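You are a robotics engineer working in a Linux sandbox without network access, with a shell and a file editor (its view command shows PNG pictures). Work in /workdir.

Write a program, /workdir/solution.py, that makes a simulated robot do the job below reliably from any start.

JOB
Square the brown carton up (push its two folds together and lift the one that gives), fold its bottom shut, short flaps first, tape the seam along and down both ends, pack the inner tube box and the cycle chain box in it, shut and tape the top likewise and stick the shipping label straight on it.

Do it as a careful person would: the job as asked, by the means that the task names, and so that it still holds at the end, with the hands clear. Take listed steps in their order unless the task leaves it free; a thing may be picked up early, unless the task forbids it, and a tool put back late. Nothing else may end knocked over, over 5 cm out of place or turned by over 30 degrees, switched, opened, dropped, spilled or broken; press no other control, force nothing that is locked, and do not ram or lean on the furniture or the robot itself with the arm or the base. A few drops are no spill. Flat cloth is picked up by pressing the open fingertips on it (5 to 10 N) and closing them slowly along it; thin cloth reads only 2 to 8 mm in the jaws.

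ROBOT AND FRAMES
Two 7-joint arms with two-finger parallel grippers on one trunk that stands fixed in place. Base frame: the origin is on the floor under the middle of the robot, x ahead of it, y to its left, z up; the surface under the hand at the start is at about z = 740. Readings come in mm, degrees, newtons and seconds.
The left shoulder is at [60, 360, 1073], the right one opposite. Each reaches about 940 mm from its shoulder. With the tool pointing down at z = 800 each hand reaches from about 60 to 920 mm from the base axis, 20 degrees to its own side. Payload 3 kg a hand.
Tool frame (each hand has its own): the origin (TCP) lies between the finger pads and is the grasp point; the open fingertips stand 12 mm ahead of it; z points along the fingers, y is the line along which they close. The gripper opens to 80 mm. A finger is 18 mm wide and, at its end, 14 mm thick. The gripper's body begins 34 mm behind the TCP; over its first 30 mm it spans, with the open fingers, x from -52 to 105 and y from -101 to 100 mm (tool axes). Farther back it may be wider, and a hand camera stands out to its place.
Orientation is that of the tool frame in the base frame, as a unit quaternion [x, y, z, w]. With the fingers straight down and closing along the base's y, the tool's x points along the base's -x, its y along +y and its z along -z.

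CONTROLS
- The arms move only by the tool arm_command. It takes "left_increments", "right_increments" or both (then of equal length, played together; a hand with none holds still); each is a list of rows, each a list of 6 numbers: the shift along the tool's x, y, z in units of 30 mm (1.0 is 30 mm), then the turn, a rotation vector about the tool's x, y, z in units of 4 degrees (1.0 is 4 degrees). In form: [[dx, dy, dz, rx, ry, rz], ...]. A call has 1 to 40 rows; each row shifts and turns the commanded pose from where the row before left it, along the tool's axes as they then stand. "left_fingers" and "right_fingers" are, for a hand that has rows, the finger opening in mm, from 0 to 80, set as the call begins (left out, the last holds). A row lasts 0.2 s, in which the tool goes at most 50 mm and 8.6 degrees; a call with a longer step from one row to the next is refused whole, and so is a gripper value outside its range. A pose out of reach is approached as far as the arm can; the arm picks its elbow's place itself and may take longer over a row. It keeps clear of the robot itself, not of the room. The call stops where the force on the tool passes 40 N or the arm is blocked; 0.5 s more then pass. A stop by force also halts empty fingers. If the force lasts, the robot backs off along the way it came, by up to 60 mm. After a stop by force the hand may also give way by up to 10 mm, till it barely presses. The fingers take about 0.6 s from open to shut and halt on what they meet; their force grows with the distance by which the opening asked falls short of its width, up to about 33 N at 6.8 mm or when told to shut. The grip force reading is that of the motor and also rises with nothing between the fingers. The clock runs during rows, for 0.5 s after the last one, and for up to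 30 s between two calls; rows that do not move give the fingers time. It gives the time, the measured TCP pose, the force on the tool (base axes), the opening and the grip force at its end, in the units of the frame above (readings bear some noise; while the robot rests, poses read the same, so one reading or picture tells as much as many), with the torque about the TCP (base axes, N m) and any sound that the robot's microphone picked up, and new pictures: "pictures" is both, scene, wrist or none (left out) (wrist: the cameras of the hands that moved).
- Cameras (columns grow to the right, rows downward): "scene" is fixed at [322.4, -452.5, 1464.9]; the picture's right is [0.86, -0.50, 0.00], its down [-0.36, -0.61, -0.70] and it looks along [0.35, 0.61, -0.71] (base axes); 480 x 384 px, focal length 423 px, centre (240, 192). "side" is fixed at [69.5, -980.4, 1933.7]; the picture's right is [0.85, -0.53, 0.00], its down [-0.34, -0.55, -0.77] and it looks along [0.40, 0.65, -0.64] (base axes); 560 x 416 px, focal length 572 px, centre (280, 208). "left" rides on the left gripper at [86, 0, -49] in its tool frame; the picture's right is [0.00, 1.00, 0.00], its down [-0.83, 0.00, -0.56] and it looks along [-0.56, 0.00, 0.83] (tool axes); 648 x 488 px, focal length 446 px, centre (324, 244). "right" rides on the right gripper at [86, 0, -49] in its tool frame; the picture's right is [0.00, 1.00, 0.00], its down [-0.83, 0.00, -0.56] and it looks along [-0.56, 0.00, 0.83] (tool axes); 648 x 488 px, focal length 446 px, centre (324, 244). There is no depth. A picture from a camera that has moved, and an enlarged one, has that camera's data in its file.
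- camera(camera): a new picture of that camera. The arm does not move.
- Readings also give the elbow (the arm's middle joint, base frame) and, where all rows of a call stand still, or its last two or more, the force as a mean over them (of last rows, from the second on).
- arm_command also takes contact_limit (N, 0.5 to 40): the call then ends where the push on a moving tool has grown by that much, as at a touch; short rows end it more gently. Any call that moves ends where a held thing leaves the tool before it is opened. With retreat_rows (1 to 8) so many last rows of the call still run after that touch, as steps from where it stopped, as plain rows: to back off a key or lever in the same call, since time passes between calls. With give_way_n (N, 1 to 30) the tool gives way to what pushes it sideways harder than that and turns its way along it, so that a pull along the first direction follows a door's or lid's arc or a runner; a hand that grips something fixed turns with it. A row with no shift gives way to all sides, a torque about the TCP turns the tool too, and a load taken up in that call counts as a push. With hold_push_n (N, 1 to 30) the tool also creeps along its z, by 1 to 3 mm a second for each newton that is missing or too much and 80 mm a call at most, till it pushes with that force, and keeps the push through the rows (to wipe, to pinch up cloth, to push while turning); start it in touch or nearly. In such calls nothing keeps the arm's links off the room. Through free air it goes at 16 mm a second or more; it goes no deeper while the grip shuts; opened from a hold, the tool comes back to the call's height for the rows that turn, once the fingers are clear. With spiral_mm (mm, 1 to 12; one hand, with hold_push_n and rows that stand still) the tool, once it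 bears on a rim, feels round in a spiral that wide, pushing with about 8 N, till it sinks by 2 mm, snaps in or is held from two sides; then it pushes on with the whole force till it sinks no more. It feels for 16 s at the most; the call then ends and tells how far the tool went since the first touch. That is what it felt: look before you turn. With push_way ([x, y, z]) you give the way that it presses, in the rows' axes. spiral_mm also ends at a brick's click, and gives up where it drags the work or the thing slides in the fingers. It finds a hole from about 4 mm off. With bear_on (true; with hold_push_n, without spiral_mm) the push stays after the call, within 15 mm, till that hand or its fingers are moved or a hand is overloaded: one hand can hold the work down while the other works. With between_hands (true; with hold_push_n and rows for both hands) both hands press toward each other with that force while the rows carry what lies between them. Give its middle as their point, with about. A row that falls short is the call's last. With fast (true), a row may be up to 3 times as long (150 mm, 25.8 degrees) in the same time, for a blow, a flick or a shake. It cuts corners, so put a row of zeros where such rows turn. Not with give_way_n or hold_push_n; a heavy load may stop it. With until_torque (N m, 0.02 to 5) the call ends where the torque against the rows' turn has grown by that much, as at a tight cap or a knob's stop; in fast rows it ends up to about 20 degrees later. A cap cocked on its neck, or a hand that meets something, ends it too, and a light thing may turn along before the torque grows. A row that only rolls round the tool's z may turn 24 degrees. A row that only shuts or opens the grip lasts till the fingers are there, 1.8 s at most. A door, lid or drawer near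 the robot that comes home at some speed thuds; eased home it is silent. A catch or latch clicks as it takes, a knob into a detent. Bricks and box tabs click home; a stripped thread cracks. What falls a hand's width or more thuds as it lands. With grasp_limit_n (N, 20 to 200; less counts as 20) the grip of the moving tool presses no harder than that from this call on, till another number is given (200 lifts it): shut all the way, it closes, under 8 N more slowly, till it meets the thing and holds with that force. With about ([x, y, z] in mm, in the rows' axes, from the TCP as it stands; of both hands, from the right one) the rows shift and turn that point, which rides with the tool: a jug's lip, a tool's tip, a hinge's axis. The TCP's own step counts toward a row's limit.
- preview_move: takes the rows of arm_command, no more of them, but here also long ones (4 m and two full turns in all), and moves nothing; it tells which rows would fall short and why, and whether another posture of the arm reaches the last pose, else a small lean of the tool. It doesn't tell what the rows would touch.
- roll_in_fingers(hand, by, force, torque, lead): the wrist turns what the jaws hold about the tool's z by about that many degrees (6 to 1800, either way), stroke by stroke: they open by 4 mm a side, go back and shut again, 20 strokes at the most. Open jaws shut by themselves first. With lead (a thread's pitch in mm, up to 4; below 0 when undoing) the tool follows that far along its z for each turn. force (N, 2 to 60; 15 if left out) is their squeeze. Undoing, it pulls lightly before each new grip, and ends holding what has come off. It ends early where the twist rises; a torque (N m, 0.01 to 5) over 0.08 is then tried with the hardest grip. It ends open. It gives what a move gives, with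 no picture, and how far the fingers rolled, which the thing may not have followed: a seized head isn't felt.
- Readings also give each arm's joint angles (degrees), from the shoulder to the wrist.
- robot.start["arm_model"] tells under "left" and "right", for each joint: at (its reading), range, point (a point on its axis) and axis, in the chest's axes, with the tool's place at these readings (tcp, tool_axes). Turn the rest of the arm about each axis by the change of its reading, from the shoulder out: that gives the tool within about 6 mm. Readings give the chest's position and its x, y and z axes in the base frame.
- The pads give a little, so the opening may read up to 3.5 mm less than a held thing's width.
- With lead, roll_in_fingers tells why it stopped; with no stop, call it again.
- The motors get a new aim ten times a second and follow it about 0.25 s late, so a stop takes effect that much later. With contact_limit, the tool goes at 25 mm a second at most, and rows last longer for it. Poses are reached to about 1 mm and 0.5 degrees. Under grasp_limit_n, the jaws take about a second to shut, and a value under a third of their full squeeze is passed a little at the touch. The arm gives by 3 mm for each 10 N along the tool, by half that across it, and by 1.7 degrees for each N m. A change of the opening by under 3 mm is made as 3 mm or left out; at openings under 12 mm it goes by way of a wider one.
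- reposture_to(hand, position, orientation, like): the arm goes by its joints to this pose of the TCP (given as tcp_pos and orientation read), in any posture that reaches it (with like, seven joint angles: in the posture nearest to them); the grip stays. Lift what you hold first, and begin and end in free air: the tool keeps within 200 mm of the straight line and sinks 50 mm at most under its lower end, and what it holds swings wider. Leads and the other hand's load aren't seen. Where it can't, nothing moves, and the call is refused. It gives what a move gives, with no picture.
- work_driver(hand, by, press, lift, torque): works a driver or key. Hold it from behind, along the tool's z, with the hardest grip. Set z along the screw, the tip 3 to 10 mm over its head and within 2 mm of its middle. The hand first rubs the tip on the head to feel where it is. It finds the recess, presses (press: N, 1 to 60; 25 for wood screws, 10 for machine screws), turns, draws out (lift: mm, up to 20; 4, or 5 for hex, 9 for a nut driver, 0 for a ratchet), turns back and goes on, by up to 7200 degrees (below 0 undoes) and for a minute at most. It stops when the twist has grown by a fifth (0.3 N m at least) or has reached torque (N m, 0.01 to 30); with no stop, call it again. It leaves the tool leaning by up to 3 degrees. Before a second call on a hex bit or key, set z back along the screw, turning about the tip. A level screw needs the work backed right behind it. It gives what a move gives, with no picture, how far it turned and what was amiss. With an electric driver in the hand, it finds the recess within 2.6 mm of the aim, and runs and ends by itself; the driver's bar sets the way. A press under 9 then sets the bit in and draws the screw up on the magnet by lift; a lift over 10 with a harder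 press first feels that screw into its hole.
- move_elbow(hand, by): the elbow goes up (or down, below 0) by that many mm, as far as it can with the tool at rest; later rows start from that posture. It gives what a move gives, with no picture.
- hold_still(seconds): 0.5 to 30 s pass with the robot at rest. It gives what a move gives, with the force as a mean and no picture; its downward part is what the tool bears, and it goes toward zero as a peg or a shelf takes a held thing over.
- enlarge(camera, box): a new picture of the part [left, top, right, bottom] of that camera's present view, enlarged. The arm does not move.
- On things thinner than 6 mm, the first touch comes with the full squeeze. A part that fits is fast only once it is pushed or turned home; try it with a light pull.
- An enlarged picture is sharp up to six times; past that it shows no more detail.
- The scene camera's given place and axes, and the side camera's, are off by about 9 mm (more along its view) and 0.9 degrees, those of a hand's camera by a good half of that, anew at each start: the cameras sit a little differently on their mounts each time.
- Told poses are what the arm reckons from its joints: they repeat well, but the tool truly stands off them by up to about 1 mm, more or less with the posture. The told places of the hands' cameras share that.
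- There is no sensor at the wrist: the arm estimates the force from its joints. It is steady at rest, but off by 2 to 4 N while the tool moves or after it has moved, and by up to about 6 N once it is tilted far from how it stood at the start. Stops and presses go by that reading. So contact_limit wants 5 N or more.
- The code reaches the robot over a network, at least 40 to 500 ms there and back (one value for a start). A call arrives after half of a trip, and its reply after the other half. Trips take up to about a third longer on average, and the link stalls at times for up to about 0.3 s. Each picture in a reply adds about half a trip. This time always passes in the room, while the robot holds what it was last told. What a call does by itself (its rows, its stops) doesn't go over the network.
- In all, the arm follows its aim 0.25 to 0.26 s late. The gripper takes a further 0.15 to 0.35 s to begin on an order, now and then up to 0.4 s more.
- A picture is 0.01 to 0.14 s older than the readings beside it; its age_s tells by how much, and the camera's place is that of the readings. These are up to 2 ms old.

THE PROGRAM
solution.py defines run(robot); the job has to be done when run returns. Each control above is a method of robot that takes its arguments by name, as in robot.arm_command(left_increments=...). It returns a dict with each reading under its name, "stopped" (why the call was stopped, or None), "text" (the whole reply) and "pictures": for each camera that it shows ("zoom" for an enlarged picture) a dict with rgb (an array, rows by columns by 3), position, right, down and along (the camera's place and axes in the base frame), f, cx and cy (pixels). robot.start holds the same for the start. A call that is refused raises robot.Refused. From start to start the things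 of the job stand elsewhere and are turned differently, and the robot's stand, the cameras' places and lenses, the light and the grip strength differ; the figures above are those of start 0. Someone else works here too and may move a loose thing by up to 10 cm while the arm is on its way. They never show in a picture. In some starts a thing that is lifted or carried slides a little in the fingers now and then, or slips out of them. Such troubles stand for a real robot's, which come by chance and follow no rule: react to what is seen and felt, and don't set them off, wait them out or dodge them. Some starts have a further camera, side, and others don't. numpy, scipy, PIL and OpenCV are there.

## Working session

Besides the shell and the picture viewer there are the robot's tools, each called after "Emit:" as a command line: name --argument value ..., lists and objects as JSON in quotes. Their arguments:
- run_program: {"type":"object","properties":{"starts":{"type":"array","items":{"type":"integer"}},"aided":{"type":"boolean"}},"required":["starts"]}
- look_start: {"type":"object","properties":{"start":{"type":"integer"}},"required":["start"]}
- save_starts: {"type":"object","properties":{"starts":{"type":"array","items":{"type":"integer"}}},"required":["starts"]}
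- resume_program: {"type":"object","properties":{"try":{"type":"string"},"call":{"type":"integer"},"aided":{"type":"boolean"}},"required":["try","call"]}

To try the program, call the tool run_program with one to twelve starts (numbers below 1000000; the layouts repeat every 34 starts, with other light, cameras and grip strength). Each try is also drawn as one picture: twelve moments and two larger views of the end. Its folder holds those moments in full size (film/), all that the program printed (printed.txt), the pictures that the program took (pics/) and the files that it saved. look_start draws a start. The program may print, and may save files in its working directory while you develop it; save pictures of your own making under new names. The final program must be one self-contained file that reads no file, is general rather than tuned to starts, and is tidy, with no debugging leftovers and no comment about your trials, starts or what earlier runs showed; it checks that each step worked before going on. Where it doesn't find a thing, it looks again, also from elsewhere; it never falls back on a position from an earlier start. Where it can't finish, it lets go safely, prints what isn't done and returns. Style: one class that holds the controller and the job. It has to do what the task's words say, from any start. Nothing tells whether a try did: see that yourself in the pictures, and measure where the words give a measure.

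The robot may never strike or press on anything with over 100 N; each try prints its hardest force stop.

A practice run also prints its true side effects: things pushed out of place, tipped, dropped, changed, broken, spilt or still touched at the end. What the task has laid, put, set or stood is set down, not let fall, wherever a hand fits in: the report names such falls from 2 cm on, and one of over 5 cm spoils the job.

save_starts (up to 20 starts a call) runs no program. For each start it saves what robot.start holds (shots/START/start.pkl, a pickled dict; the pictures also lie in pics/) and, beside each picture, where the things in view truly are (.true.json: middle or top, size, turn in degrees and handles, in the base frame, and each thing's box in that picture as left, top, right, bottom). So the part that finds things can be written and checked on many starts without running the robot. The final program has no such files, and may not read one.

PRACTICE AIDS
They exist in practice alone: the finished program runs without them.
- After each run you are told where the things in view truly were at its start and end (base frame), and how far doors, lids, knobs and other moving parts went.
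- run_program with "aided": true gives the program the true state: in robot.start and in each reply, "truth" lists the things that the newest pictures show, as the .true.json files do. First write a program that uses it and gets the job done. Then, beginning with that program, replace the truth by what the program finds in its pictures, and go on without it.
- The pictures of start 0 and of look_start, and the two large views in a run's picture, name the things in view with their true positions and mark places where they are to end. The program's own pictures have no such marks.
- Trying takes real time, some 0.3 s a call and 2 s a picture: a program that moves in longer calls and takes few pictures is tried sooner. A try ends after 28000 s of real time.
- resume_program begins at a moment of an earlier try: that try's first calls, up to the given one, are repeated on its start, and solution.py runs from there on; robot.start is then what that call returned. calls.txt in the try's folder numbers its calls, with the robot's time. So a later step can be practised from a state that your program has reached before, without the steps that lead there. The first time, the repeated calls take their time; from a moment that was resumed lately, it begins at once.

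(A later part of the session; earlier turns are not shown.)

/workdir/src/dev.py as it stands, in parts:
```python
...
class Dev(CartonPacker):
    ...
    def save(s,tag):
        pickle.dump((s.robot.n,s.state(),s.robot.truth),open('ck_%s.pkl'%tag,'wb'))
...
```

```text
truly, at the end (base frame, mm): brown carton middle [534.0, 18.0, 787.0], turned 163.0 degrees; inner tube box middle [521.0, 103.0, 771.0], turned -109.0 degrees; brown carton inside top [556.0, 92.0, 748.0], turned 163.0 degrees; cycle chain box middle [583.0, 83.0, 762.0], turned 71.0 degrees; shipping label middle [554.0, 131.0, 835.0], turned -108.0 degrees; brown carton left top flap middle [630.0, 70.0, 829.0], turned to 89.9 degrees (shut 90.0, open 0.0); brown carton front top flap middle [545.0, 55.0, 833.0], turned to 90.2 degrees (shut 90.0, open 0.0); brown carton right top flap middle [489.0, 111.0, 829.0], turned to 89.9 degrees (shut 90.0, open 0.0); brown carton back top flap middle [574.0, 127.0, 833.0], turned to 90.2 degrees (shut 90.0, open 0.0); brown carton left wall middle [666.0, 58.0, 787.0], turned to 92.4 degrees (shut 90.0, open 0.0); brown carton right wall middle [453.0, 124.0, 787.0], turned to 92.4 degrees (shut 90.0, open 0.0); brown carton left bottom flap middle [630.0, 70.0, 745.0], turned to 89.7 degrees (shut 90.0, open 0.0); brown carton back wall middle [585.0, 163.0, 787.0], turned to 87.6 degrees (shut 90.0, open 0.0); brown carton front bottom flap middle [545.0, 55.0, 742.0], turned to 90.0 degrees (shut 90.0, open 0.0); carton leaflet middle [915.0, 13.0, 873.0], turned -92.0 degrees; red tape gun middle [555.0, -232.0, 769.0], turned 5.0 degrees
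truly, parts that move: brown carton left bottom flap turns from 90 (shut) to 0 (open) degrees: 0 at the start, 0 to 116.3 on the way, 89.7 at the end; brown carton front bottom flap turns from 90 (shut) to 0 (open) degrees: 0 at the start, -0.3 to 90.3 on the way, 90 at the end; brown carton back bottom flap turns from 90 (shut) to 0 (open) degrees: 0 at the start, -2 to 90.3 on the way, 90 at the end; brown carton left wall turns from 90 (shut) to 0 (open) degrees: 2 at the start, 2 to 135 on the way, 92.4 at the end; brown carton right bottom flap turns from 90 (shut) to 0 (open) degrees: -0 at the start, -0 to 115.5 on the way, 89.7 at the end; brown carton back wall turns from 90 (shut) to 0 (open) degrees: 178 at the start, 45 to 178 on the way, 87.6 at the end; brown carton right wall turns from 90 (shut) to 0 (open) degrees: 2 at the start, 2 to 135 on the way, 92.4 at the end; brown carton left top flap turns from 90 (shut) to 0 (open) degrees: 0 at the start, 0 to 116.2 on the way, 89.9 at the end
While taping the top, a move fell short: stopped in row 17 (right hand): the held thing left the tool; the commanded pose is now the measured one; looking again.
The job is done.

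start 3073: the program ran to its end; ended at 1868 s after 845 calls; force stops 1, the hardest at 40 N; side effects: none; picture: runs/117_start3073/film.png
truly, at the start (base frame, mm): brown carton middle [605.0, 112.0, 742.0], turned -46.0 degrees; inner tube box middle [634.0, 355.0, 764.0], turned -136.0 degrees; brown carton inside top [576.0, 84.0, 818.0], turned -46.0 degrees; cycle chain box middle [501.0, 347.0, 756.0], turned 102.0 degrees; shipping label middle [765.0, 390.0, 815.0], turned -92.0 degrees; brown carton front bottom flap middle [544.0, 53.0, 742.0], turned to 0.0 degrees (shut 90.0, open 0.0); brown carton left bottom flap middle [523.0, 81.0, 748.0], turned to 0.0 degrees (shut 90.0, open 0.0); brown carton back bottom flap middle [649.0, -54.0, 751.0], turned to 0.0 degrees (shut 90.0, open 0.0); brown carton right bottom flap middle [676.0, -77.0, 744.0], turned to -0.0 degrees (shut 90.0, open 0.0); brown carton left wall middle [580.0, 137.0, 748.0], turned to 2.0 degrees (shut 90.0, open 0.0); brown carton back wall middle [709.0, 4.0, 751.0], turned to 178.0 degrees (shut 90.0, open 0.0); red tape gun middle [652.0, -233.0, 769.0], turned 5.0 degrees; brown carton left top flap middle [638.0, 192.0, 748.0], turned to 0.0 degrees (shut 90.0, open 0.0); brown carton front top flap middle [665.0, 170.0, 742.0], turned to 0.0 degrees (shut 90.0, open 0.0); brown carton back top flap middle [769.0, 62.0, 751.0], turned to 0.0 degrees (shut 90.0, open 0.0); label feeder middle [791.0, 389.0, 777.0], turned -92.0 degrees
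truly, at the end (base frame, mm): brown carton middle [560.0, -56.0, 787.0], turned 179.0 degrees; inner tube box middle [594.0, 19.0, 770.0], turned -93.0 degrees; brown carton inside top [561.0, 21.0, 748.0], turned 179.0 degrees; cycle chain box middle [535.0, 19.0, 762.0], turned 89.0 degrees; shipping label middle [546.0, 54.0, 835.0], turned -90.0 degrees; brown carton right top flap middle [491.0, 20.0, 829.0], turned to 89.9 degrees (shut 90.0, open 0.0); brown carton front top flap middle [561.0, -18.0, 833.0], turned to 90.2 degrees (shut 90.0, open 0.0); brown carton back top flap middle [568.0, 59.0, 833.0], turned to 90.3 degrees (shut 90.0, open 0.0); brown carton right wall middle [453.0, 22.0, 787.0], turned to 92.4 degrees (shut 90.0, open 0.0); brown carton left top flap middle [638.0, 21.0, 829.0], turned to 89.9 degrees (shut 90.0, open 0.0); brown carton back wall middle [569.0, 97.0, 787.0], turned to 87.6 degrees (shut 90.0, open 0.0); brown carton right bottom flap middle [491.0, 20.0, 745.0], turned to 89.7 degrees (shut 90.0, open 0.0); brown carton front bottom flap middle [561.0, -18.0, 742.0], turned to 90.0 degrees (shut 90.0, open 0.0); brown carton left wall middle [677.0, 19.0, 787.0], turned to 92.4 degrees (shut 90.0, open 0.0); brown carton back bottom flap middle [568.0, 59.0, 742.0], turned to 90.0 degrees (shut 90.0, open 0.0); red tape gun middle [660.0, -231.0, 769.0], turned 5.0 degrees
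truly, parts that move: brown carton front bottom flap turns from 90 (shut) to 0 (open) degrees: 0 at the start, -0.5 to 90.3 on the way, 90 at the end; brown carton left bottom flap turns from 90 (shut) to 0 (open) degrees: 0 at the start, 0 to 115.4 on the way, 89.7 at the end; brown carton back bottom flap turns from 90 (shut) to 0 (open) degrees: 0 at the start, -1.9 to 90.3 on the way, 90 at the end; brown carton right bottom flap turns from 90 (shut) to 0 (open) degrees: -0 at the start, -0 to 115.7 on the way, 89.7 at the end; brown carton left wall turns from 90 (shut) to 0 (open) degrees: 2 at the start, 2 to 135 on the way, 92.4 at the end; brown carton back wall turns from 90 (shut) to 0 (open) degrees: 178 at the start, 45 to 178 on the way, 87.6 at the end; brown carton left top flap turns from 90 (shut) to 0 (open) degrees: 0 at the start, 0 to 114.6 on the way, 89.9 at the end; brown carton front top flap turns from 90 (shut) to 0 (open) degrees: 0 at the start, -2.2 to 90.3 on the way, 90.2 at the end
While squaring the carton, a move fell short: stopped in row 4 (right hand): the force on the tool passed its limit at 40 N (the readings are from after the stop); the commanded pose is now the measured one; looking again.
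While packing the inner tube box, a move fell short: stopped in row 5 (left hand): the held thing left the tool; the commanded pose is now the measured one; looking again.
While packing the cycle chain box, a move fell short: stopped in row 10 (left hand): the held thing left the tool; the commanded pose is now the measured one; looking again.
While inspecting the top's tape, a stretch of the seam or of an end is bare; looking again.
The job is done.

start 3076: the program ran to its end; ended at 1565 s after 677 calls; force stops 0; side effects: none; picture: runs/117_start3076/film.png
truly, at the start (base frame, mm): brown carton middle [639.0, 203.0, 742.0], turned -124.0 degrees; inner tube box middle [582.0, 518.0, 764.0], turned -105.0 degrees; brown carton inside top [606.0, 224.0, 818.0], turned -124.0 degrees; cycle chain box middle [457.0, 494.0, 756.0], turned 115.0 degrees; shipping label middle [683.0, 435.0, 815.0], turned -90.0 degrees; brown carton back bottom flap middle [486.0, 124.0, 751.0], turned to 0.0 degrees (shut 90.0, open 0.0); brown carton right bottom flap middle [470.0, 93.0, 744.0], turned to -0.0 degrees (shut 90.0, open 0.0); brown carton back wall middle [556.0, 78.0, 751.0], turned to 178.0 degrees (shut 90.0, open 0.0); brown carton right wall middle [536.0, 48.0, 744.0], turned to 2.0 degrees (shut 90.0, open 0.0); brown carton back top flap middle [626.0, 31.0, 751.0], turned to 0.0 degrees (shut 90.0, open 0.0); brown carton right top flap middle [603.0, 4.0, 744.0], turned to -0.0 degrees (shut 90.0, open 0.0); brown carton front bottom flap middle [569.0, 249.0, 742.0], turned to 0.0 degrees (shut 90.0, open 0.0); brown carton left bottom flap middle [592.0, 276.0, 748.0], turned to 0.0 degrees (shut 90.0, open 0.0); brown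 carton left wall middle [659.0, 232.0, 748.0], turned to 2.0 degrees (shut 90.0, open 0.0); brown carton front top flap middle [709.0, 156.0, 742.0], turned to 0.0 degrees (shut 90.0, open 0.0); brown carton left top flap middle [725.0, 187.0, 748.0], turned to 0.0 degrees (shut 90.0, open 0.0)
truly, at the end (base frame, mm): brown carton middle [533.0, 136.0, 787.0], turned -1.0 degrees; inner tube box middle [501.0, 60.0, 770.0], turned -91.0 degrees; brown carton inside top [532.0, 59.0, 748.0], turned -1.0 degrees; cycle chain box middle [561.0, 61.0, 763.0], turned 88.0 degrees; shipping label middle [515.0, 94.0, 835.0], turned -92.0 degrees; brown carton right top flap middle [602.0, 59.0, 829.0], turned to 90.0 degrees (shut 90.0, open 0.0); brown carton back top flap middle [525.0, 21.0, 833.0], turned to 90.2 degrees (shut 90.0, open 0.0); brown carton left top flap middle [455.0, 59.0, 829.0], turned to 90.0 degrees (shut 90.0, open 0.0); brown carton right wall middle [641.0, 57.0, 787.0], turned to 92.4 degrees (shut 90.0, open 0.0); brown carton front top flap middle [533.0, 98.0, 833.0], turned to 90.3 degrees (shut 90.0, open 0.0); brown carton back wall middle [524.0, -17.0, 787.0], turned to 87.6 degrees (shut 90.0, open 0.0); brown carton left wall middle [417.0, 61.0, 787.0], turned to 92.4 degrees (shut 90.0, open 0.0); brown carton right bottom flap middle [602.0, 59.0, 745.0], turned to 89.7 degrees (shut 90.0, open 0.0); red tape gun middle [603.0, -185.0, 769.0], turned 4.0 degrees; brown carton back bottom flap middle [525.0, 21.0, 742.0], turned to 90.0 degrees (shut 90.0, open 0.0); carton leaflet middle [947.0, 120.0, 873.0], turned -90.0 degrees
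truly, parts that move: brown carton back bottom flap turns from 90 (shut) to 0 (open) degrees: 0 at the start, -2.1 to 90.3 on the way, 90 at the end; brown carton right bottom flap turns from 90 (shut) to 0 (open) degrees: -0 at the start, -0 to 115.9 on the way, 89.7 at the end; brown carton back wall turns from 90 (shut) to 0 (open) degrees: 178 at the start, 45 to 178 on the way, 87.6 at the end; brown carton right wall turns from 90 (shut) to 0 (open) degrees: 2 at the start, 2 to 135 on the way, 92.4 at the end; brown carton back top flap turns from 90 (shut) to 0 (open) degrees: 0 at the start, -1.9 to 90.3 on the way, 90.2 at the end; brown carton right top flap turns from 90 (shut) to 0 (open) degrees: -0 at the start, -0 to 115.9 on the way, 90 at the end; brown carton front bottom flap turns from 90 (shut) to 0 (open) degrees: 0 at the start, -0.7 to 90.3 on the way, 90 at the end; brown carton left bottom flap turns from 90 (shut) to 0 (open) degrees: 0 at the start, 0 to 115.7 on the way, 89.7 at the end
While taping the bottom, a move through the air was stopped: stopped (right hand): the held thing left the tool; the commanded pose is now the measured one; looking again.
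While packing the inner tube box, a move fell short: stopped in row 23 (left hand): the held thing left the tool; the commanded pose is now the measured one; looking again.
While taping the top, a move fell short: stopped in row 1 (left hand): the held thing left the tool; the commanded pose is now the measured one; looking again.
The job is done.

start 3078: the program ran to its end; ended at 1298 s after 573 calls; force stops 0; side effects: none; picture: runs/117_start3078/film.png
truly, at the start (base frame, mm): brown carton middle [614.0, 124.0, 742.0], turned -87.0 degrees; inner tube box middle [635.0, 370.0, 764.0], turned 174.0 degrees; brown carton inside top [574.0, 122.0, 818.0], turned -87.0 degrees; cycle chain box middle [488.0, 465.0, 756.0], turned -65.0 degrees; shipping label middle [773.0, 378.0, 815.0], turned -78.0 degrees; brown carton back bottom flap middle [538.0, -30.0, 751.0], turned to 0.0 degrees (shut 90.0, open 0.0); brown carton back wall middle [622.0, -25.0, 751.0], turned to 178.0 degrees (shut 90.0, open 0.0); brown carton front bottom flap middle [530.0, 120.0, 742.0], turned to 0.0 degrees (shut 90.0, open 0.0); brown carton left bottom flap middle [532.0, 155.0, 748.0], turned to 0.0 degrees (shut 90.0, open 0.0); brown carton right wall middle [624.0, -61.0, 744.0], turned to 2.0 degrees (shut 90.0, open 0.0); brown carton left wall middle [612.0, 160.0, 748.0], turned to 2.0 degrees (shut 90.0, open 0.0); brown carton back top flap middle [706.0, -21.0, 751.0], turned to 0.0 degrees (shut 90.0, open 0.0); brown carton front top flap middle [698.0, 129.0, 742.0], turned to 0.0 degrees (shut 90.0, open 0.0); brown carton left top flap middle [692.0, 164.0, 748.0], turned to 0.0 degrees (shut 90.0, open 0.0); red tape gun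 middle [652.0, -233.0, 769.0], turned 5.0 degrees; label feeder middle [798.0, 384.0, 777.0], turned -78.0 degrees
truly, at the end (base frame, mm): brown carton middle [575.0, 100.0, 787.0], turned -4.0 degrees; inner tube box middle [607.0, 19.0, 771.0], turned 86.0 degrees; brown carton inside top [569.0, 23.0, 748.0], turned -4.0 degrees; shipping label middle [551.0, 59.0, 835.0], turned -95.0 degrees; brown carton back top flap middle [560.0, -15.0, 833.0], turned to 90.2 degrees (shut 90.0, open 0.0); brown carton right top flap middle [640.0, 19.0, 829.0], turned to 89.9 degrees (shut 90.0, open 0.0); brown carton left top flap middle [492.0, 27.0, 829.0], turned to 89.9 degrees (shut 90.0, open 0.0); brown carton front top flap middle [572.0, 61.0, 833.0], turned to 90.3 degrees (shut 90.0, open 0.0); brown carton back wall middle [557.0, -53.0, 787.0], turned to 87.8 degrees (shut 90.0, open 0.0); brown carton right wall middle [678.0, 15.0, 787.0], turned to 92.2 degrees (shut 90.0, open 0.0); red tape gun middle [656.0, -229.0, 769.0], turned 5.0 degrees; brown carton left wall middle [454.0, 32.0, 787.0], turned to 92.2 degrees (shut 90.0, open 0.0); brown carton back bottom flap middle [560.0, -15.0, 742.0], turned to 90.0 degrees (shut 90.0, open 0.0); brown carton left bottom flap middle [492.0, 27.0, 745.0], turned to 89.7 degrees (shut 90.0, open 0.0); brown carton front bottom flap middle [572.0, 61.0, 742.0], turned to 90.0 degrees (shut 90.0, open 0.0); carton leaflet middle [971.0, -34.0, 873.0], turned -87.0 degrees
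truly, parts that move: brown carton back bottom flap turns from 90 (shut) to 0 (open) degrees: 0 at the start, -1.9 to 90.3 on the way, 90 at the end; brown carton back wall turns from 90 (shut) to 0 (open) degrees: 178 at the start, 45 to 178 on the way, 87.8 at the end; brown carton front bottom flap turns from 90 (shut) to 0 (open) degrees: 0 at the start, -0.1 to 90.3 on the way, 90 at the end; brown carton left bottom flap turns from 90 (shut) to 0 (open) degrees: 0 at the start, 0 to 115.8 on the way, 89.7 at the end; brown carton right wall turns from 90 (shut) to 0 (open) degrees: 2 at the start, 2 to 135 on the way, 92.2 at the end; brown carton left wall turns from 90 (shut) to 0 (open) degrees: 2 at the start, 2 to 135 on the way, 92.2 at the end; brown carton back top flap turns from 90 (shut) to 0 (open) degrees: 0 at the start, 0 to 90.3 on the way, 90.2 at the end; brown carton front top flap turns from 90 (shut) to 0 (open) degrees: 0 at the start, -1.9 to 90.3 on the way, 90.3 at the end
The job is done.

start 3082: the program ran to its end; ended at 1745 s after 874 calls; force stops 0; side effects: none; picture: runs/117_start3082/film.png
truly, at the start (base frame, mm): brown carton middle [698.0, 140.0, 742.0], turned -93.0 degrees; inner tube box middle [675.0, 319.0, 764.0], turned -164.0 degrees; brown carton inside top [658.0, 142.0, 818.0], turned -93.0 degrees; cycle chain box middle [551.0, 395.0, 756.0], turned -94.0 degrees; shipping label middle [823.0, 363.0, 815.0], turned -69.0 degrees; brown carton back bottom flap middle [606.0, -5.0, 751.0], turned to 0.0 degrees (shut 90.0, open 0.0); brown carton right bottom flap middle [608.0, -40.0, 744.0], turned to -0.0 degrees (shut 90.0, open 0.0); brown carton left bottom flap middle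 [620.0, 179.0, 748.0], turned to 0.0 degrees (shut 90.0, open 0.0); brown carton front bottom flap middle [614.0, 145.0, 742.0], turned to 0.0 degrees (shut 90.0, open 0.0); brown carton left wall middle [700.0, 175.0, 748.0], turned to 2.0 degrees (shut 90.0, open 0.0); label feeder middle [848.0, 372.0, 777.0], turned -69.0 degrees; brown carton back wall middle [690.0, -10.0, 751.0], turned to 178.0 degrees (shut 90.0, open 0.0); brown carton right wall middle [688.0, -45.0, 744.0], turned to 2.0 degrees (shut 90.0, open 0.0)
truly, at the end (base frame, mm): brown carton middle [629.0, -16.0, 787.0], turned 160.0 degrees; inner tube box middle [672.0, 51.0, 770.0], turned -111.0 degrees; brown carton inside top [656.0, 56.0, 748.0], turned 160.0 degrees; cycle chain box middle [619.0, 72.0, 763.0], turned -111.0 degrees; shipping label middle [646.0, 97.0, 835.0], turned -110.0 degrees; brown carton front top flap middle [642.0, 19.0, 833.0], turned to 90.2 degrees (shut 90.0, open 0.0); brown carton right top flap middle [584.0, 83.0, 829.0], turned to 89.9 degrees (shut 90.0, open 0.0); brown carton back top flap middle [663.0, 94.0, 833.0], turned to 90.3 degrees (shut 90.0, open 0.0); brown carton left top flap middle [721.0, 30.0, 829.0], turned to 89.9 degrees (shut 90.0, open 0.0); brown carton right wall middle [548.0, 95.0, 787.0], turned to 87.6 degrees (shut 90.0, open 0.0); brown carton back wall middle [676.0, 130.0, 787.0], turned to 92.4 degrees (shut 90.0, open 0.0); brown carton front bottom flap middle [642.0, 19.0, 742.0], turned to 90.0 degrees (shut 90.0, open 0.0); brown carton left wall middle [758.0, 19.0, 787.0], turned to 87.6 degrees (shut 90.0, open 0.0); brown carton left bottom flap middle [721.0, 30.0, 745.0], turned to 89.7 degrees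 (shut 90.0, open 0.0); brown carton back bottom flap middle [663.0, 94.0, 742.0], turned to 90.0 degrees (shut 90.0, open 0.0); red tape gun middle [709.0, -233.0, 769.0], turned 4.0 degrees
truly, parts that move: brown carton back bottom flap turns from 90 (shut) to 0 (open) degrees: 0 at the start, -1.8 to 90.3 on the way, 90 at the end; brown carton right bottom flap turns from 90 (shut) to 0 (open) degrees: -0 at the start, -0 to 115.8 on the way, 89.7 at the end; brown carton left bottom flap turns from 90 (shut) to 0 (open) degrees: 0 at the start, 0 to 115.9 on the way, 89.7 at the end; brown carton front bottom flap turns from 90 (shut) to 0 (open) degrees: 0 at the start, 0 to 90.3 on the way, 90 at the end; brown carton left wall turns from 90 (shut) to 0 (open) degrees: 2 at the start, 2 to 135 on the way, 87.6 at the end; brown carton back wall turns from 90 (shut) to 0 (open) degrees: 178 at the start, 45 to 178 on the way, 92.4 at the end; brown carton right wall turns from 90 (shut) to 0 (open) degrees: 2 at the start, 2 to 135 on the way, 87.6 at the end; brown carton left top flap turns from 90 (shut) to 0 (open) degrees: 0 at the start, 0 to 114.9 on the way, 89.9 at the end
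While taping the bottom, a move fell short: stopped in row 14 (right hand): the held thing left the tool; the commanded pose is now the measured one; looking again.
While putting the tape gun back, a move fell short: stopped in row 7 (right hand): the held thing left the tool; the commanded pose is now the measured one; looking again.
While taping the bottom, a move fell short: stopped in row 7 (right hand): the held thing left the tool; the commanded pose is now the measured one; looking again.
While inspecting the top's tape, a stretch of the seam or of an end is bare; looking again.
The job is done.

start 3088: the program ran to its end; ended at 1764 s after 762 calls; force stops 2, the hardest at 63 N; side effects: none; picture: runs/117_start3088/film.png
truly, at the start (base frame, mm): brown carton middle [736.0, 147.0, 742.0], turned -105.0 degrees; inner tube box middle [535.0, 336.0, 764.0], turned 94.0 degrees; brown carton inside top [697.0, 157.0, 818.0], turned -105.0 degrees; cycle chain box middle [522.0, 199.0, 756.0], turned 101.0 degrees; shipping label middle [735.0, 430.0, 815.0], turned -117.0 degrees; brown carton right bottom flap middle [609.0, -10.0, 744.0], turned to -0.0 degrees (shut 90.0, open 0.0); brown carton back bottom flap middle [615.0, 25.0, 751.0], turned to 0.0 degrees (shut 90.0, open 0.0); red tape gun middle [652.0, -183.0, 769.0], turned 5.0 degrees; brown carton right wall middle [686.0, -32.0, 744.0], turned to 2.0 degrees (shut 90.0, open 0.0); brown carton back wall middle [696.0, 2.0, 751.0], turned to 178.0 degrees (shut 90.0, open 0.0); brown carton front bottom flap middle [655.0, 169.0, 742.0], turned to 0.0 degrees (shut 90.0, open 0.0); brown carton back top flap middle [777.0, -20.0, 751.0], turned to 0.0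 degrees (shut 90.0, open 0.0); brown carton left bottom flap middle [668.0, 202.0, 748.0], turned to 0.0 degrees (shut 90.0, open 0.0); planet pinion middle [538.0, -365.0, 745.0], turned -76.0 degrees; label feeder middle [758.0, 418.0, 777.0], turned -117.0 degrees; brown carton left wall middle [745.0, 181.0, 748.0], turned to 2.0 degrees (shut 90.0, open 0.0)
truly, at the end (base frame, mm): brown carton middle [639.0, 169.0, 787.0], turned -60.0 degrees; inner tube box middle [587.0, 105.0, 771.0], turned -150.0 degrees; brown carton inside top [572.0, 131.0, 748.0], turned -60.0 degrees; cycle chain box middle [549.0, 164.0, 763.0], turned -150.0 degrees; shipping label middle [532.0, 135.0, 835.0], turned -150.0 degrees; brown carton right top flap middle [609.0, 70.0, 829.0], turned to 89.9 degrees (shut 90.0, open 0.0); brown carton back top flap middle [536.0, 117.0, 833.0], turned to 90.2 degrees (shut 90.0, open 0.0); brown carton left top flap middle [533.0, 197.0, 829.0], turned to 89.9 degrees (shut 90.0, open 0.0); brown carton front top flap middle [606.0, 150.0, 833.0], turned to 90.2 degrees (shut 90.0, open 0.0); brown carton right wall middle [626.0, 36.0, 787.0], turned to 92.3 degrees (shut 90.0, open 0.0); brown carton left wall middle [515.0, 231.0, 787.0], turned to 92.3 degrees (shut 90.0, open 0.0); brown carton back wall middle [503.0, 98.0, 787.0], turned to 87.7 degrees (shut 90.0, open 0.0); brown carton right bottom flap middle [609.0, 70.0, 745.0], turned to 89.7 degrees (shut 90.0, open 0.0); brown carton left bottom flap middle [533.0, 197.0, 745.0], turned to 89.7 degrees (shut 90.0, open 0.0); brown carton back bottom flap middle [536.0, 117.0, 742.0], turned to 90.0 degrees (shut 90.0, open 0.0); brown carton front bottom flap middle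 [606.0, 150.0, 742.0], turned to 90.0 degrees (shut 90.0, open 0.0)
truly, parts that move: brown carton right bottom flap turns from 90 (shut) to 0 (open) degrees: -0 at the start, -0 to 116.1 on the way, 89.7 at the end; brown carton back bottom flap turns from 90 (shut) to 0 (open) degrees: 0 at the start, -7 to 90.3 on the way, 90 at the end; brown carton right wall turns from 90 (shut) to 0 (open) degrees: 2 at the start, 2 to 135 on the way, 92.3 at the end; brown carton back wall turns from 90 (shut) to 0 (open) degrees: 178 at the start, 45 to 178 on the way, 87.7 at the end; brown carton front bottom flap turns from 90 (shut) to 0 (open) degrees: 0 at the start, 0 to 90.3 on the way, 90 at the end; brown carton back top flap turns from 90 (shut) to 0 (open) degrees: 0 at the start, -10 to 90.3 on the way, 90.2 at the end; brown carton left bottom flap turns from 90 (shut) to 0 (open) degrees: 0 at the start, -6.9 to 116.1 on the way, 89.7 at the end; brown carton left wall turns from 90 (shut) to 0 (open) degrees: 2 at the start, 2 to 135 on the way, 92.3 at the end
While squaring the carton, a move fell short: stopped in row 5 (right hand): the force on the tool passed its limit at 40 N (the readings are from after the stop); the commanded pose is now the measured one; looking again.
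While squaring the carton, a move fell short: stopped in row 3 (right hand): the force on the tool passed its limit at 63 N (the readings are from after the stop); the commanded pose is now the measured one; looking again.
While packing the inner tube box, the left hand is empty; looking again.
The job is done.

start 3092: the program ran to its end; ended at 1565 s after 637 calls; force stops 0; side effects: none; picture: runs/117_start3092/film.png
truly, at the start (base frame, mm): brown carton middle [673.0, 117.0, 742.0], turned -99.0 degrees; inner tube box middle [667.0, 396.0, 764.0], turned -140.0 degrees; brown carton inside top [634.0, 123.0, 818.0], turned -99.0 degrees; cycle chain box middle [559.0, 425.0, 756.0], turned -83.0 degrees; shipping label middle [802.0, 426.0, 815.0], turned -116.0 degrees; brown carton back bottom flap middle [567.0, -18.0, 751.0], turned to 0.0 degrees (shut 90.0, open 0.0); brown carton back wall middle [650.0, -31.0, 751.0], turned to 178.0 degrees (shut 90.0, open 0.0); brown carton front bottom flap middle [590.0, 130.0, 742.0], turned to 0.0 degrees (shut 90.0, open 0.0); brown carton left bottom flap middle [599.0, 164.0, 748.0], turned to 0.0 degrees (shut 90.0, open 0.0); brown carton back top flap middle [732.0, -44.0, 751.0], turned to 0.0 degrees (shut 90.0, open 0.0); brown carton left wall middle [678.0, 152.0, 748.0], turned to 2.0 degrees (shut 90.0, open 0.0); red tape gun middle [702.0, -233.0, 769.0], turned 5.0 degrees; label feeder middle [826.0, 414.0, 777.0], turned -116.0 degrees; brown carton front top flap middle [756.0, 104.0, 742.0], turned to 0.0 degrees (shut 90.0, open 0.0); brown carton left top flap middle [757.0, 139.0, 748.0], turned to 0.0 degrees (shut 90.0, open 0.0)
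truly, at the end (base frame, mm): brown carton middle [653.0, 130.0, 787.0], turned -20.0 degrees; inner tube box middle [594.0, 70.0, 771.0], turned 70.0 degrees; brown carton inside top [626.0, 58.0, 748.0], turned -20.0 degrees; cycle chain box middle [659.0, 48.0, 763.0], turned 70.0 degrees; shipping label middle [601.0, 32.0, 835.0], turned -110.0 degrees; brown carton front top flap middle [640.0, 95.0, 833.0], turned to 90.2 degrees (shut 90.0, open 0.0); brown carton left top flap middle [561.0, 84.0, 829.0], turned to 89.9 degrees (shut 90.0, open 0.0); brown carton back top flap middle [619.0, 20.0, 833.0], turned to 90.2 degrees (shut 90.0, open 0.0); brown carton right top flap middle [698.0, 30.0, 829.0], turned to 89.9 degrees (shut 90.0, open 0.0); brown carton left wall middle [524.0, 96.0, 787.0], turned to 87.5 degrees (shut 90.0, open 0.0); brown carton back wall middle [606.0, -16.0, 787.0], turned to 92.5 degrees (shut 90.0, open 0.0); brown carton right wall middle [734.0, 18.0, 787.0], turned to 87.5 degrees (shut 90.0, open 0.0); brown carton front bottom flap middle [640.0, 95.0, 742.0], turned to 90.0 degrees (shut 90.0, open 0.0); brown carton left bottom flap middle [561.0, 84.0, 745.0], turned to 89.7 degrees (shut 90.0, open 0.0); red tape gun middle [705.0, -234.0, 769.0], turned 5.0 degrees; brown carton back bottom flap middle [619.0, 20.0, 742.0], turned to 90.0 degrees (shut 90.0, open 0.0)
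truly, parts that move: brown carton back bottom flap turns from 90 (shut) to 0 (open) degrees: 0 at the start, -1.9 to 90.3 on the way, 90 at the end; brown carton back wall turns from 90 (shut) to 0 (open) degrees: 178 at the start, 45 to 178 on the way, 92.5 at the end; brown carton front bottom flap turns from 90 (shut) to 0 (open) degrees: 0 at the start, -1.5 to 90.3 on the way, 90 at the end; brown carton left bottom flap turns from 90 (shut) to 0 (open) degrees: 0 at the start, 0 to 115.8 on the way, 89.7 at the end; brown carton back top flap turns from 90 (shut) to 0 (open) degrees: 0 at the start, -1.7 to 90.3 on the way, 90.2 at the end; brown carton left wall turns from 90 (shut) to 0 (open) degrees: 2 at the start, 2 to 135 on the way, 87.5 at the end; brown carton front top flap turns from 90 (shut) to 0 (open) degrees: 0 at the start, -0.5 to 90.3 on the way, 90.2 at the end; brown carton left top flap turns from 90 (shut) to 0 (open) degrees: 0 at the start, 0 to 115.5 on the way, 89.9 at the end
While packing the inner tube box, a move fell short: stopped in row 21 (left hand): the force on the tool changed by as much as was asked; the commanded pose now lies on the row's line, as far along as the tool got; looking again.
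The job is done.
```

```bash
cd /workdir && cmp solution.py /tmp/final_c.py && cmp solution.py runs/117_start3062/solution.py && echo same && cat tools/ends.py tools/finals.py | head -70; timeout 200 python3 tools/ends.py 117 /tmp/e1.png 2064 2070 3062 3063 3065 3068; timeout 200 python3 tools/ends.py 117 /tmp/e2.png 3073 3076 3078 3082 3088 3092; timeout 200 python3 tools/finals.py 117 /tmp/f1.png 2064 2070 3062 3063 3065 3068 3073 3076 3078 3082 3088 3092
```

```text
same
"""ends.py BATCH out starts.. : the tape inspection pictures of each run (after each taping)"""
import sys,glob,os,numpy as np
from PIL import Image,ImageDraw
batch,out=sys.argv[1:3]; rows=[]
for s in sys.argv[3:]:
    fs=sorted(glob.glob(f'runs/{batch}_start{s}/pics/*.png')); red=[]
    for f in fs:
        a=np.asarray(Image.open(f).convert('RGB').resize((81,61))).astype(float)
        red.append(((a[...,0]>2.0*a[...,1])&(a[...,0]>2.0*a[...,2])&(a[...,0]>60)).mean())
    red=np.array(red); big=[i for i in range(len(fs)) if red[i]>0.2]
    ends=[i for i in big if not any(0<j-i<=4 for j in big)]
    row=[]
    for i in ends:
        js=[j for j in range(i+1,min(i+5,len(fs))) if 0.04<red[j]<0.2 and 'right' in fs[j]]
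        if js and js[0]+4<len(fs): row+=[fs[js[0]+3],fs[js[0]+4]]
    print(s,[os.path.basename(f)[:5] for f in row]); rows.append((s,row))
w,h=400,300; n=max(len(r) for _,r in rows)
M=Image.new('RGB',(w*n,h*len(rows)))
for k,(s,row) in enumerate(rows):
    for i,f in enumerate(row):
        im=Image.open(f).convert('RGB').crop((84,30,564,390)).resize((w,h),Image.LANCZOS); d=ImageDraw.Draw(im); d.rectangle((0,0,90,12),fill=0); d.text((2,1),s+' '+os.path.basename(f)[:5],fill=(255,255,0)); M.paste(im,(w*i,h*k))
M.save(out)
"""finals.py BATCH out starts.. : best picture of both boxes in the carton, and the last pictures"""
import sys,glob,os,numpy as np
from PIL import Image,ImageDraw
batch,out=sys.argv[1:3]; cells=[]
for s in sys.argv[3:]:
    fs=sorted(glob.glob(f'runs/{batch}_start{s}/pics/*.png')); blue=[];card=[]
    for f in fs:
        a=np.asarray(Image.open(f).convert('RGB').resize((162,122))).astype(float)
        blue.append(((a[...,2]>1.7*a[...,0])&(a[...,2]>1.35*a[...,1])&(a[...,2]>45)).mean())
        card.append(((a[...,0]>1.1*a[...,1])&(a[...,1]>1.1*a[...,2])).mean())
    sc=np.array(blue)*(np.array(card)>0.35)*(np.arange(len(fs))>len(fs)*0.55)
    i=int(np.argmax(sc))
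    cells+=[(s,fs[i]),(s,fs[-2]),(s,fs[-1])]
w,h=280,210; n=6
M=Image.new('RGB',(w*n,h*((len(cells)+n-1)//n)))
for k,(s,f) in enumerate(cells):
    im=Image.open(f).convert('RGB').crop((64,30,584,420)).resize((w,h),Image.LANCZOS); d=ImageDraw.Draw(im); d.rectangle((0,0,90,12),fill=0); d.text((2,1),s+' '+os.path.basename(f)[:5],fill=(255,255,0)); M.paste(im,(w*(k%n),h*(k//n)))
M.save(out)
2064 ['375_r', '380_l', '794_r', '800_l']
2070 ['339_l', '343_l', '643_l', '647_l']
3062 ['273_l', '275_r', '341_l', '345_l', '598_l', '602_l']
3063 ['269_l', '273_l', '537_l', '543_l']
3065 ['272_l', '277_l', '624_l', '631_l']
3068 ['301_l', '304_l', '586_l', '589_l']
3073 ['376_l', '379_l', '710_l', '714_l', '803_l', '807_l']
3076 ['302_l', '307_l', '627_l', '631_l']
3078 ['262_l', '266_l', '521_l', '526_l']
3082 ['294_l', '296_r', '338_r', '343_r', '363_l', '365_r', '452_r', '455_l', '741_l', '745_l', '838_l', '842_l']
3088 ['348_r', '351_l', '684_l', '690_l']
3092 ['278_r', '283_l', '563_r', '566_l']
```

View /tmp/e1.png

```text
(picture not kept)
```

View /tmp/e2.png

```text
read_image /tmp/e2.png failed: ret.returncode=1, ret.stderr=b'convert: the picture is 4800x1800 pixels; each side may be at most 4096\n'
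```

View /tmp/f1.png

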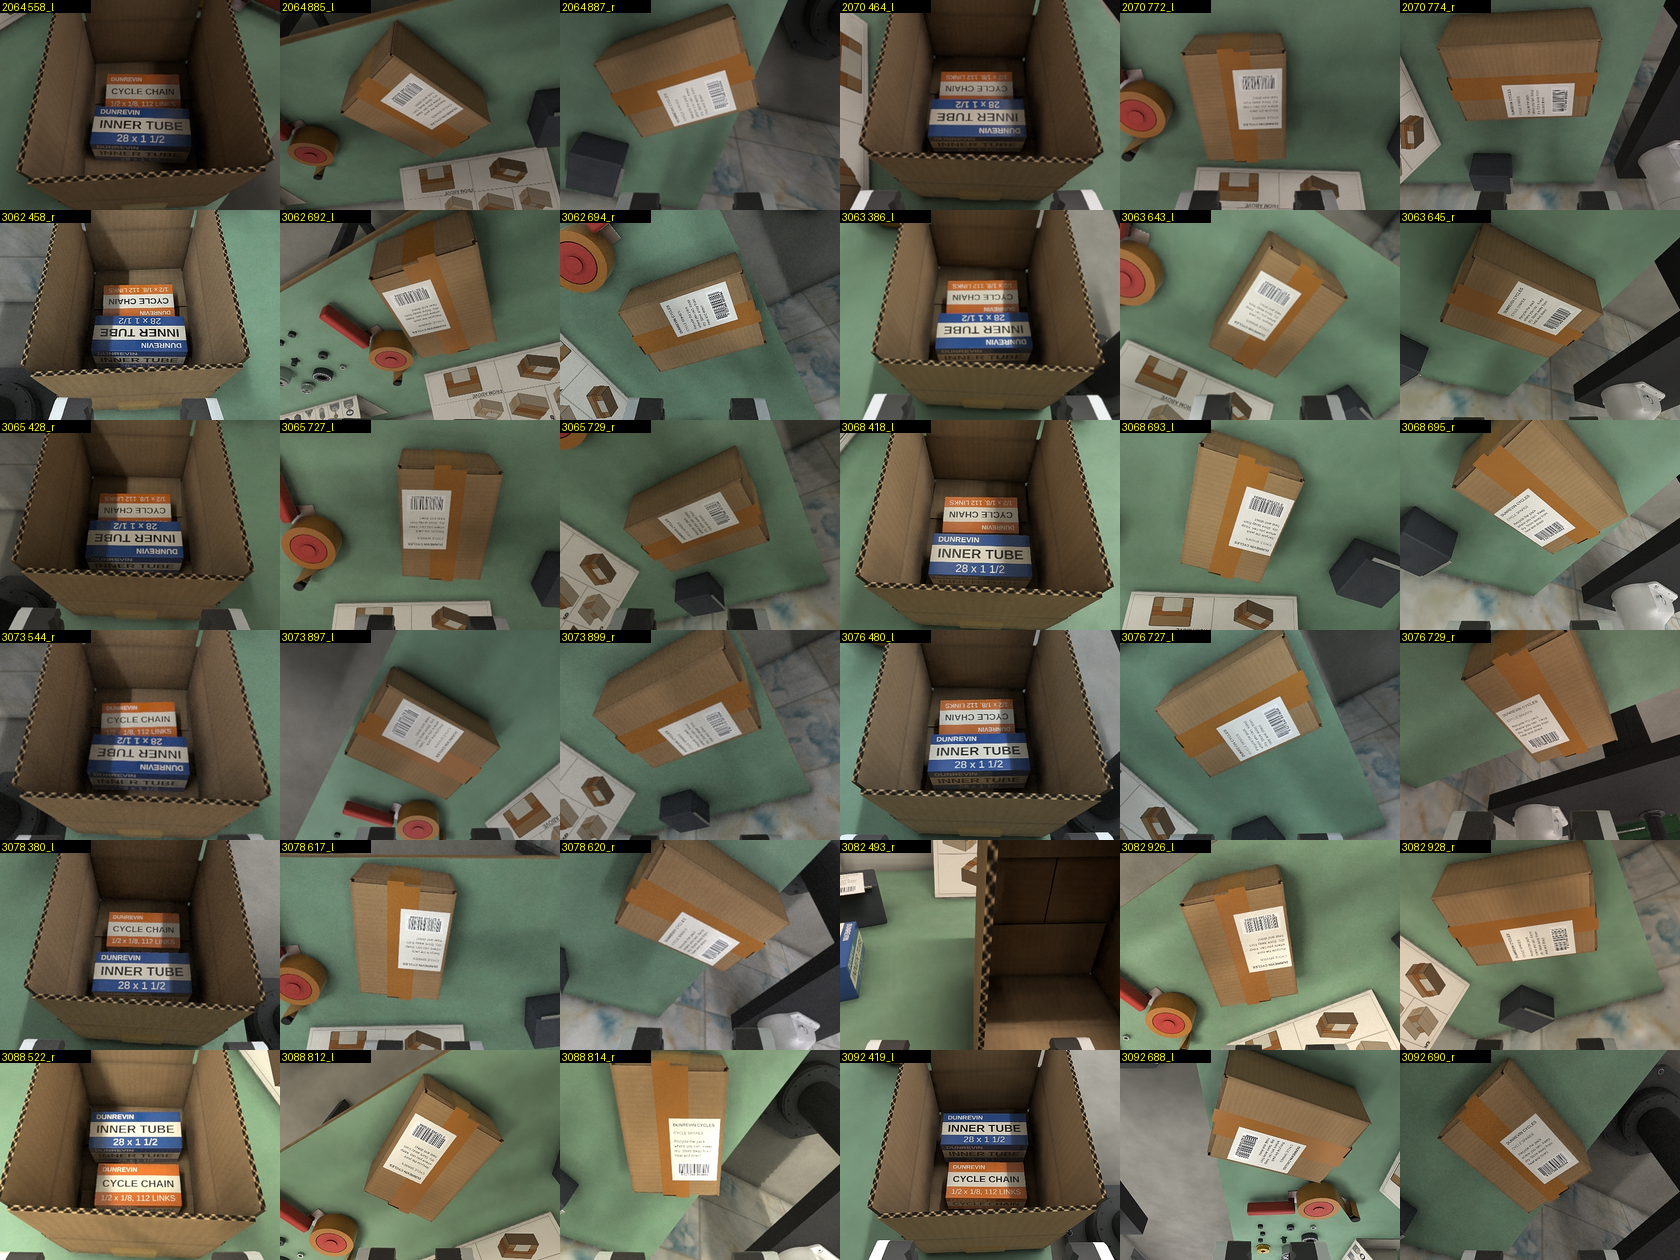

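```bash
cd /workdir && ls -l --time-style=full-iso solution.py runs/117_start*/film.png | awk '{print $7, $9}'
```

```text
00:00:00.000000000 runs/117_start2064/film.png
00:00:00.000000000 runs/117_start2070/film.png
00:00:00.000000000 runs/117_start3062/film.png
00:00:00.000000000 runs/117_start3063/film.png
00:00:00.000000000 runs/117_start3065/film.png
00:00:00.000000000 runs/117_start3068/film.png
00:00:00.000000000 runs/117_start3073/film.png
00:00:00.000000000 runs/117_start3076/film.png
00:00:00.000000000 runs/117_start3078/film.png
00:00:00.000000000 runs/117_start3082/film.png
00:00:00.000000000 runs/117_start3088/film.png
00:00:00.000000000 runs/117_start3092/film.png
10:15:50.983196201 solution.py
```

```bash
cd /workdir && python3 - <<'E'
from PIL import Image
im=Image.open('/tmp/e2.png'); w,h=400,300
pick={0:[0,1,2,3,4,5],1:[0,1,2,3],2:[0,1,2,3],3:[6,7,8,9,10,11],4:[0,1,2,3],5:[0,1,2,3]}
M=Image.new('RGB',(6*w,6*h))
for r,cs in pick.items():
    for k,c in enumerate(cs): M.paste(im.crop((c*w,r*h,c*w+w,r*h+h)),(k*w,r*h))
M.save('/tmp/e3.png')
E
```

```text
(no output)
```

View /tmp/e3.png

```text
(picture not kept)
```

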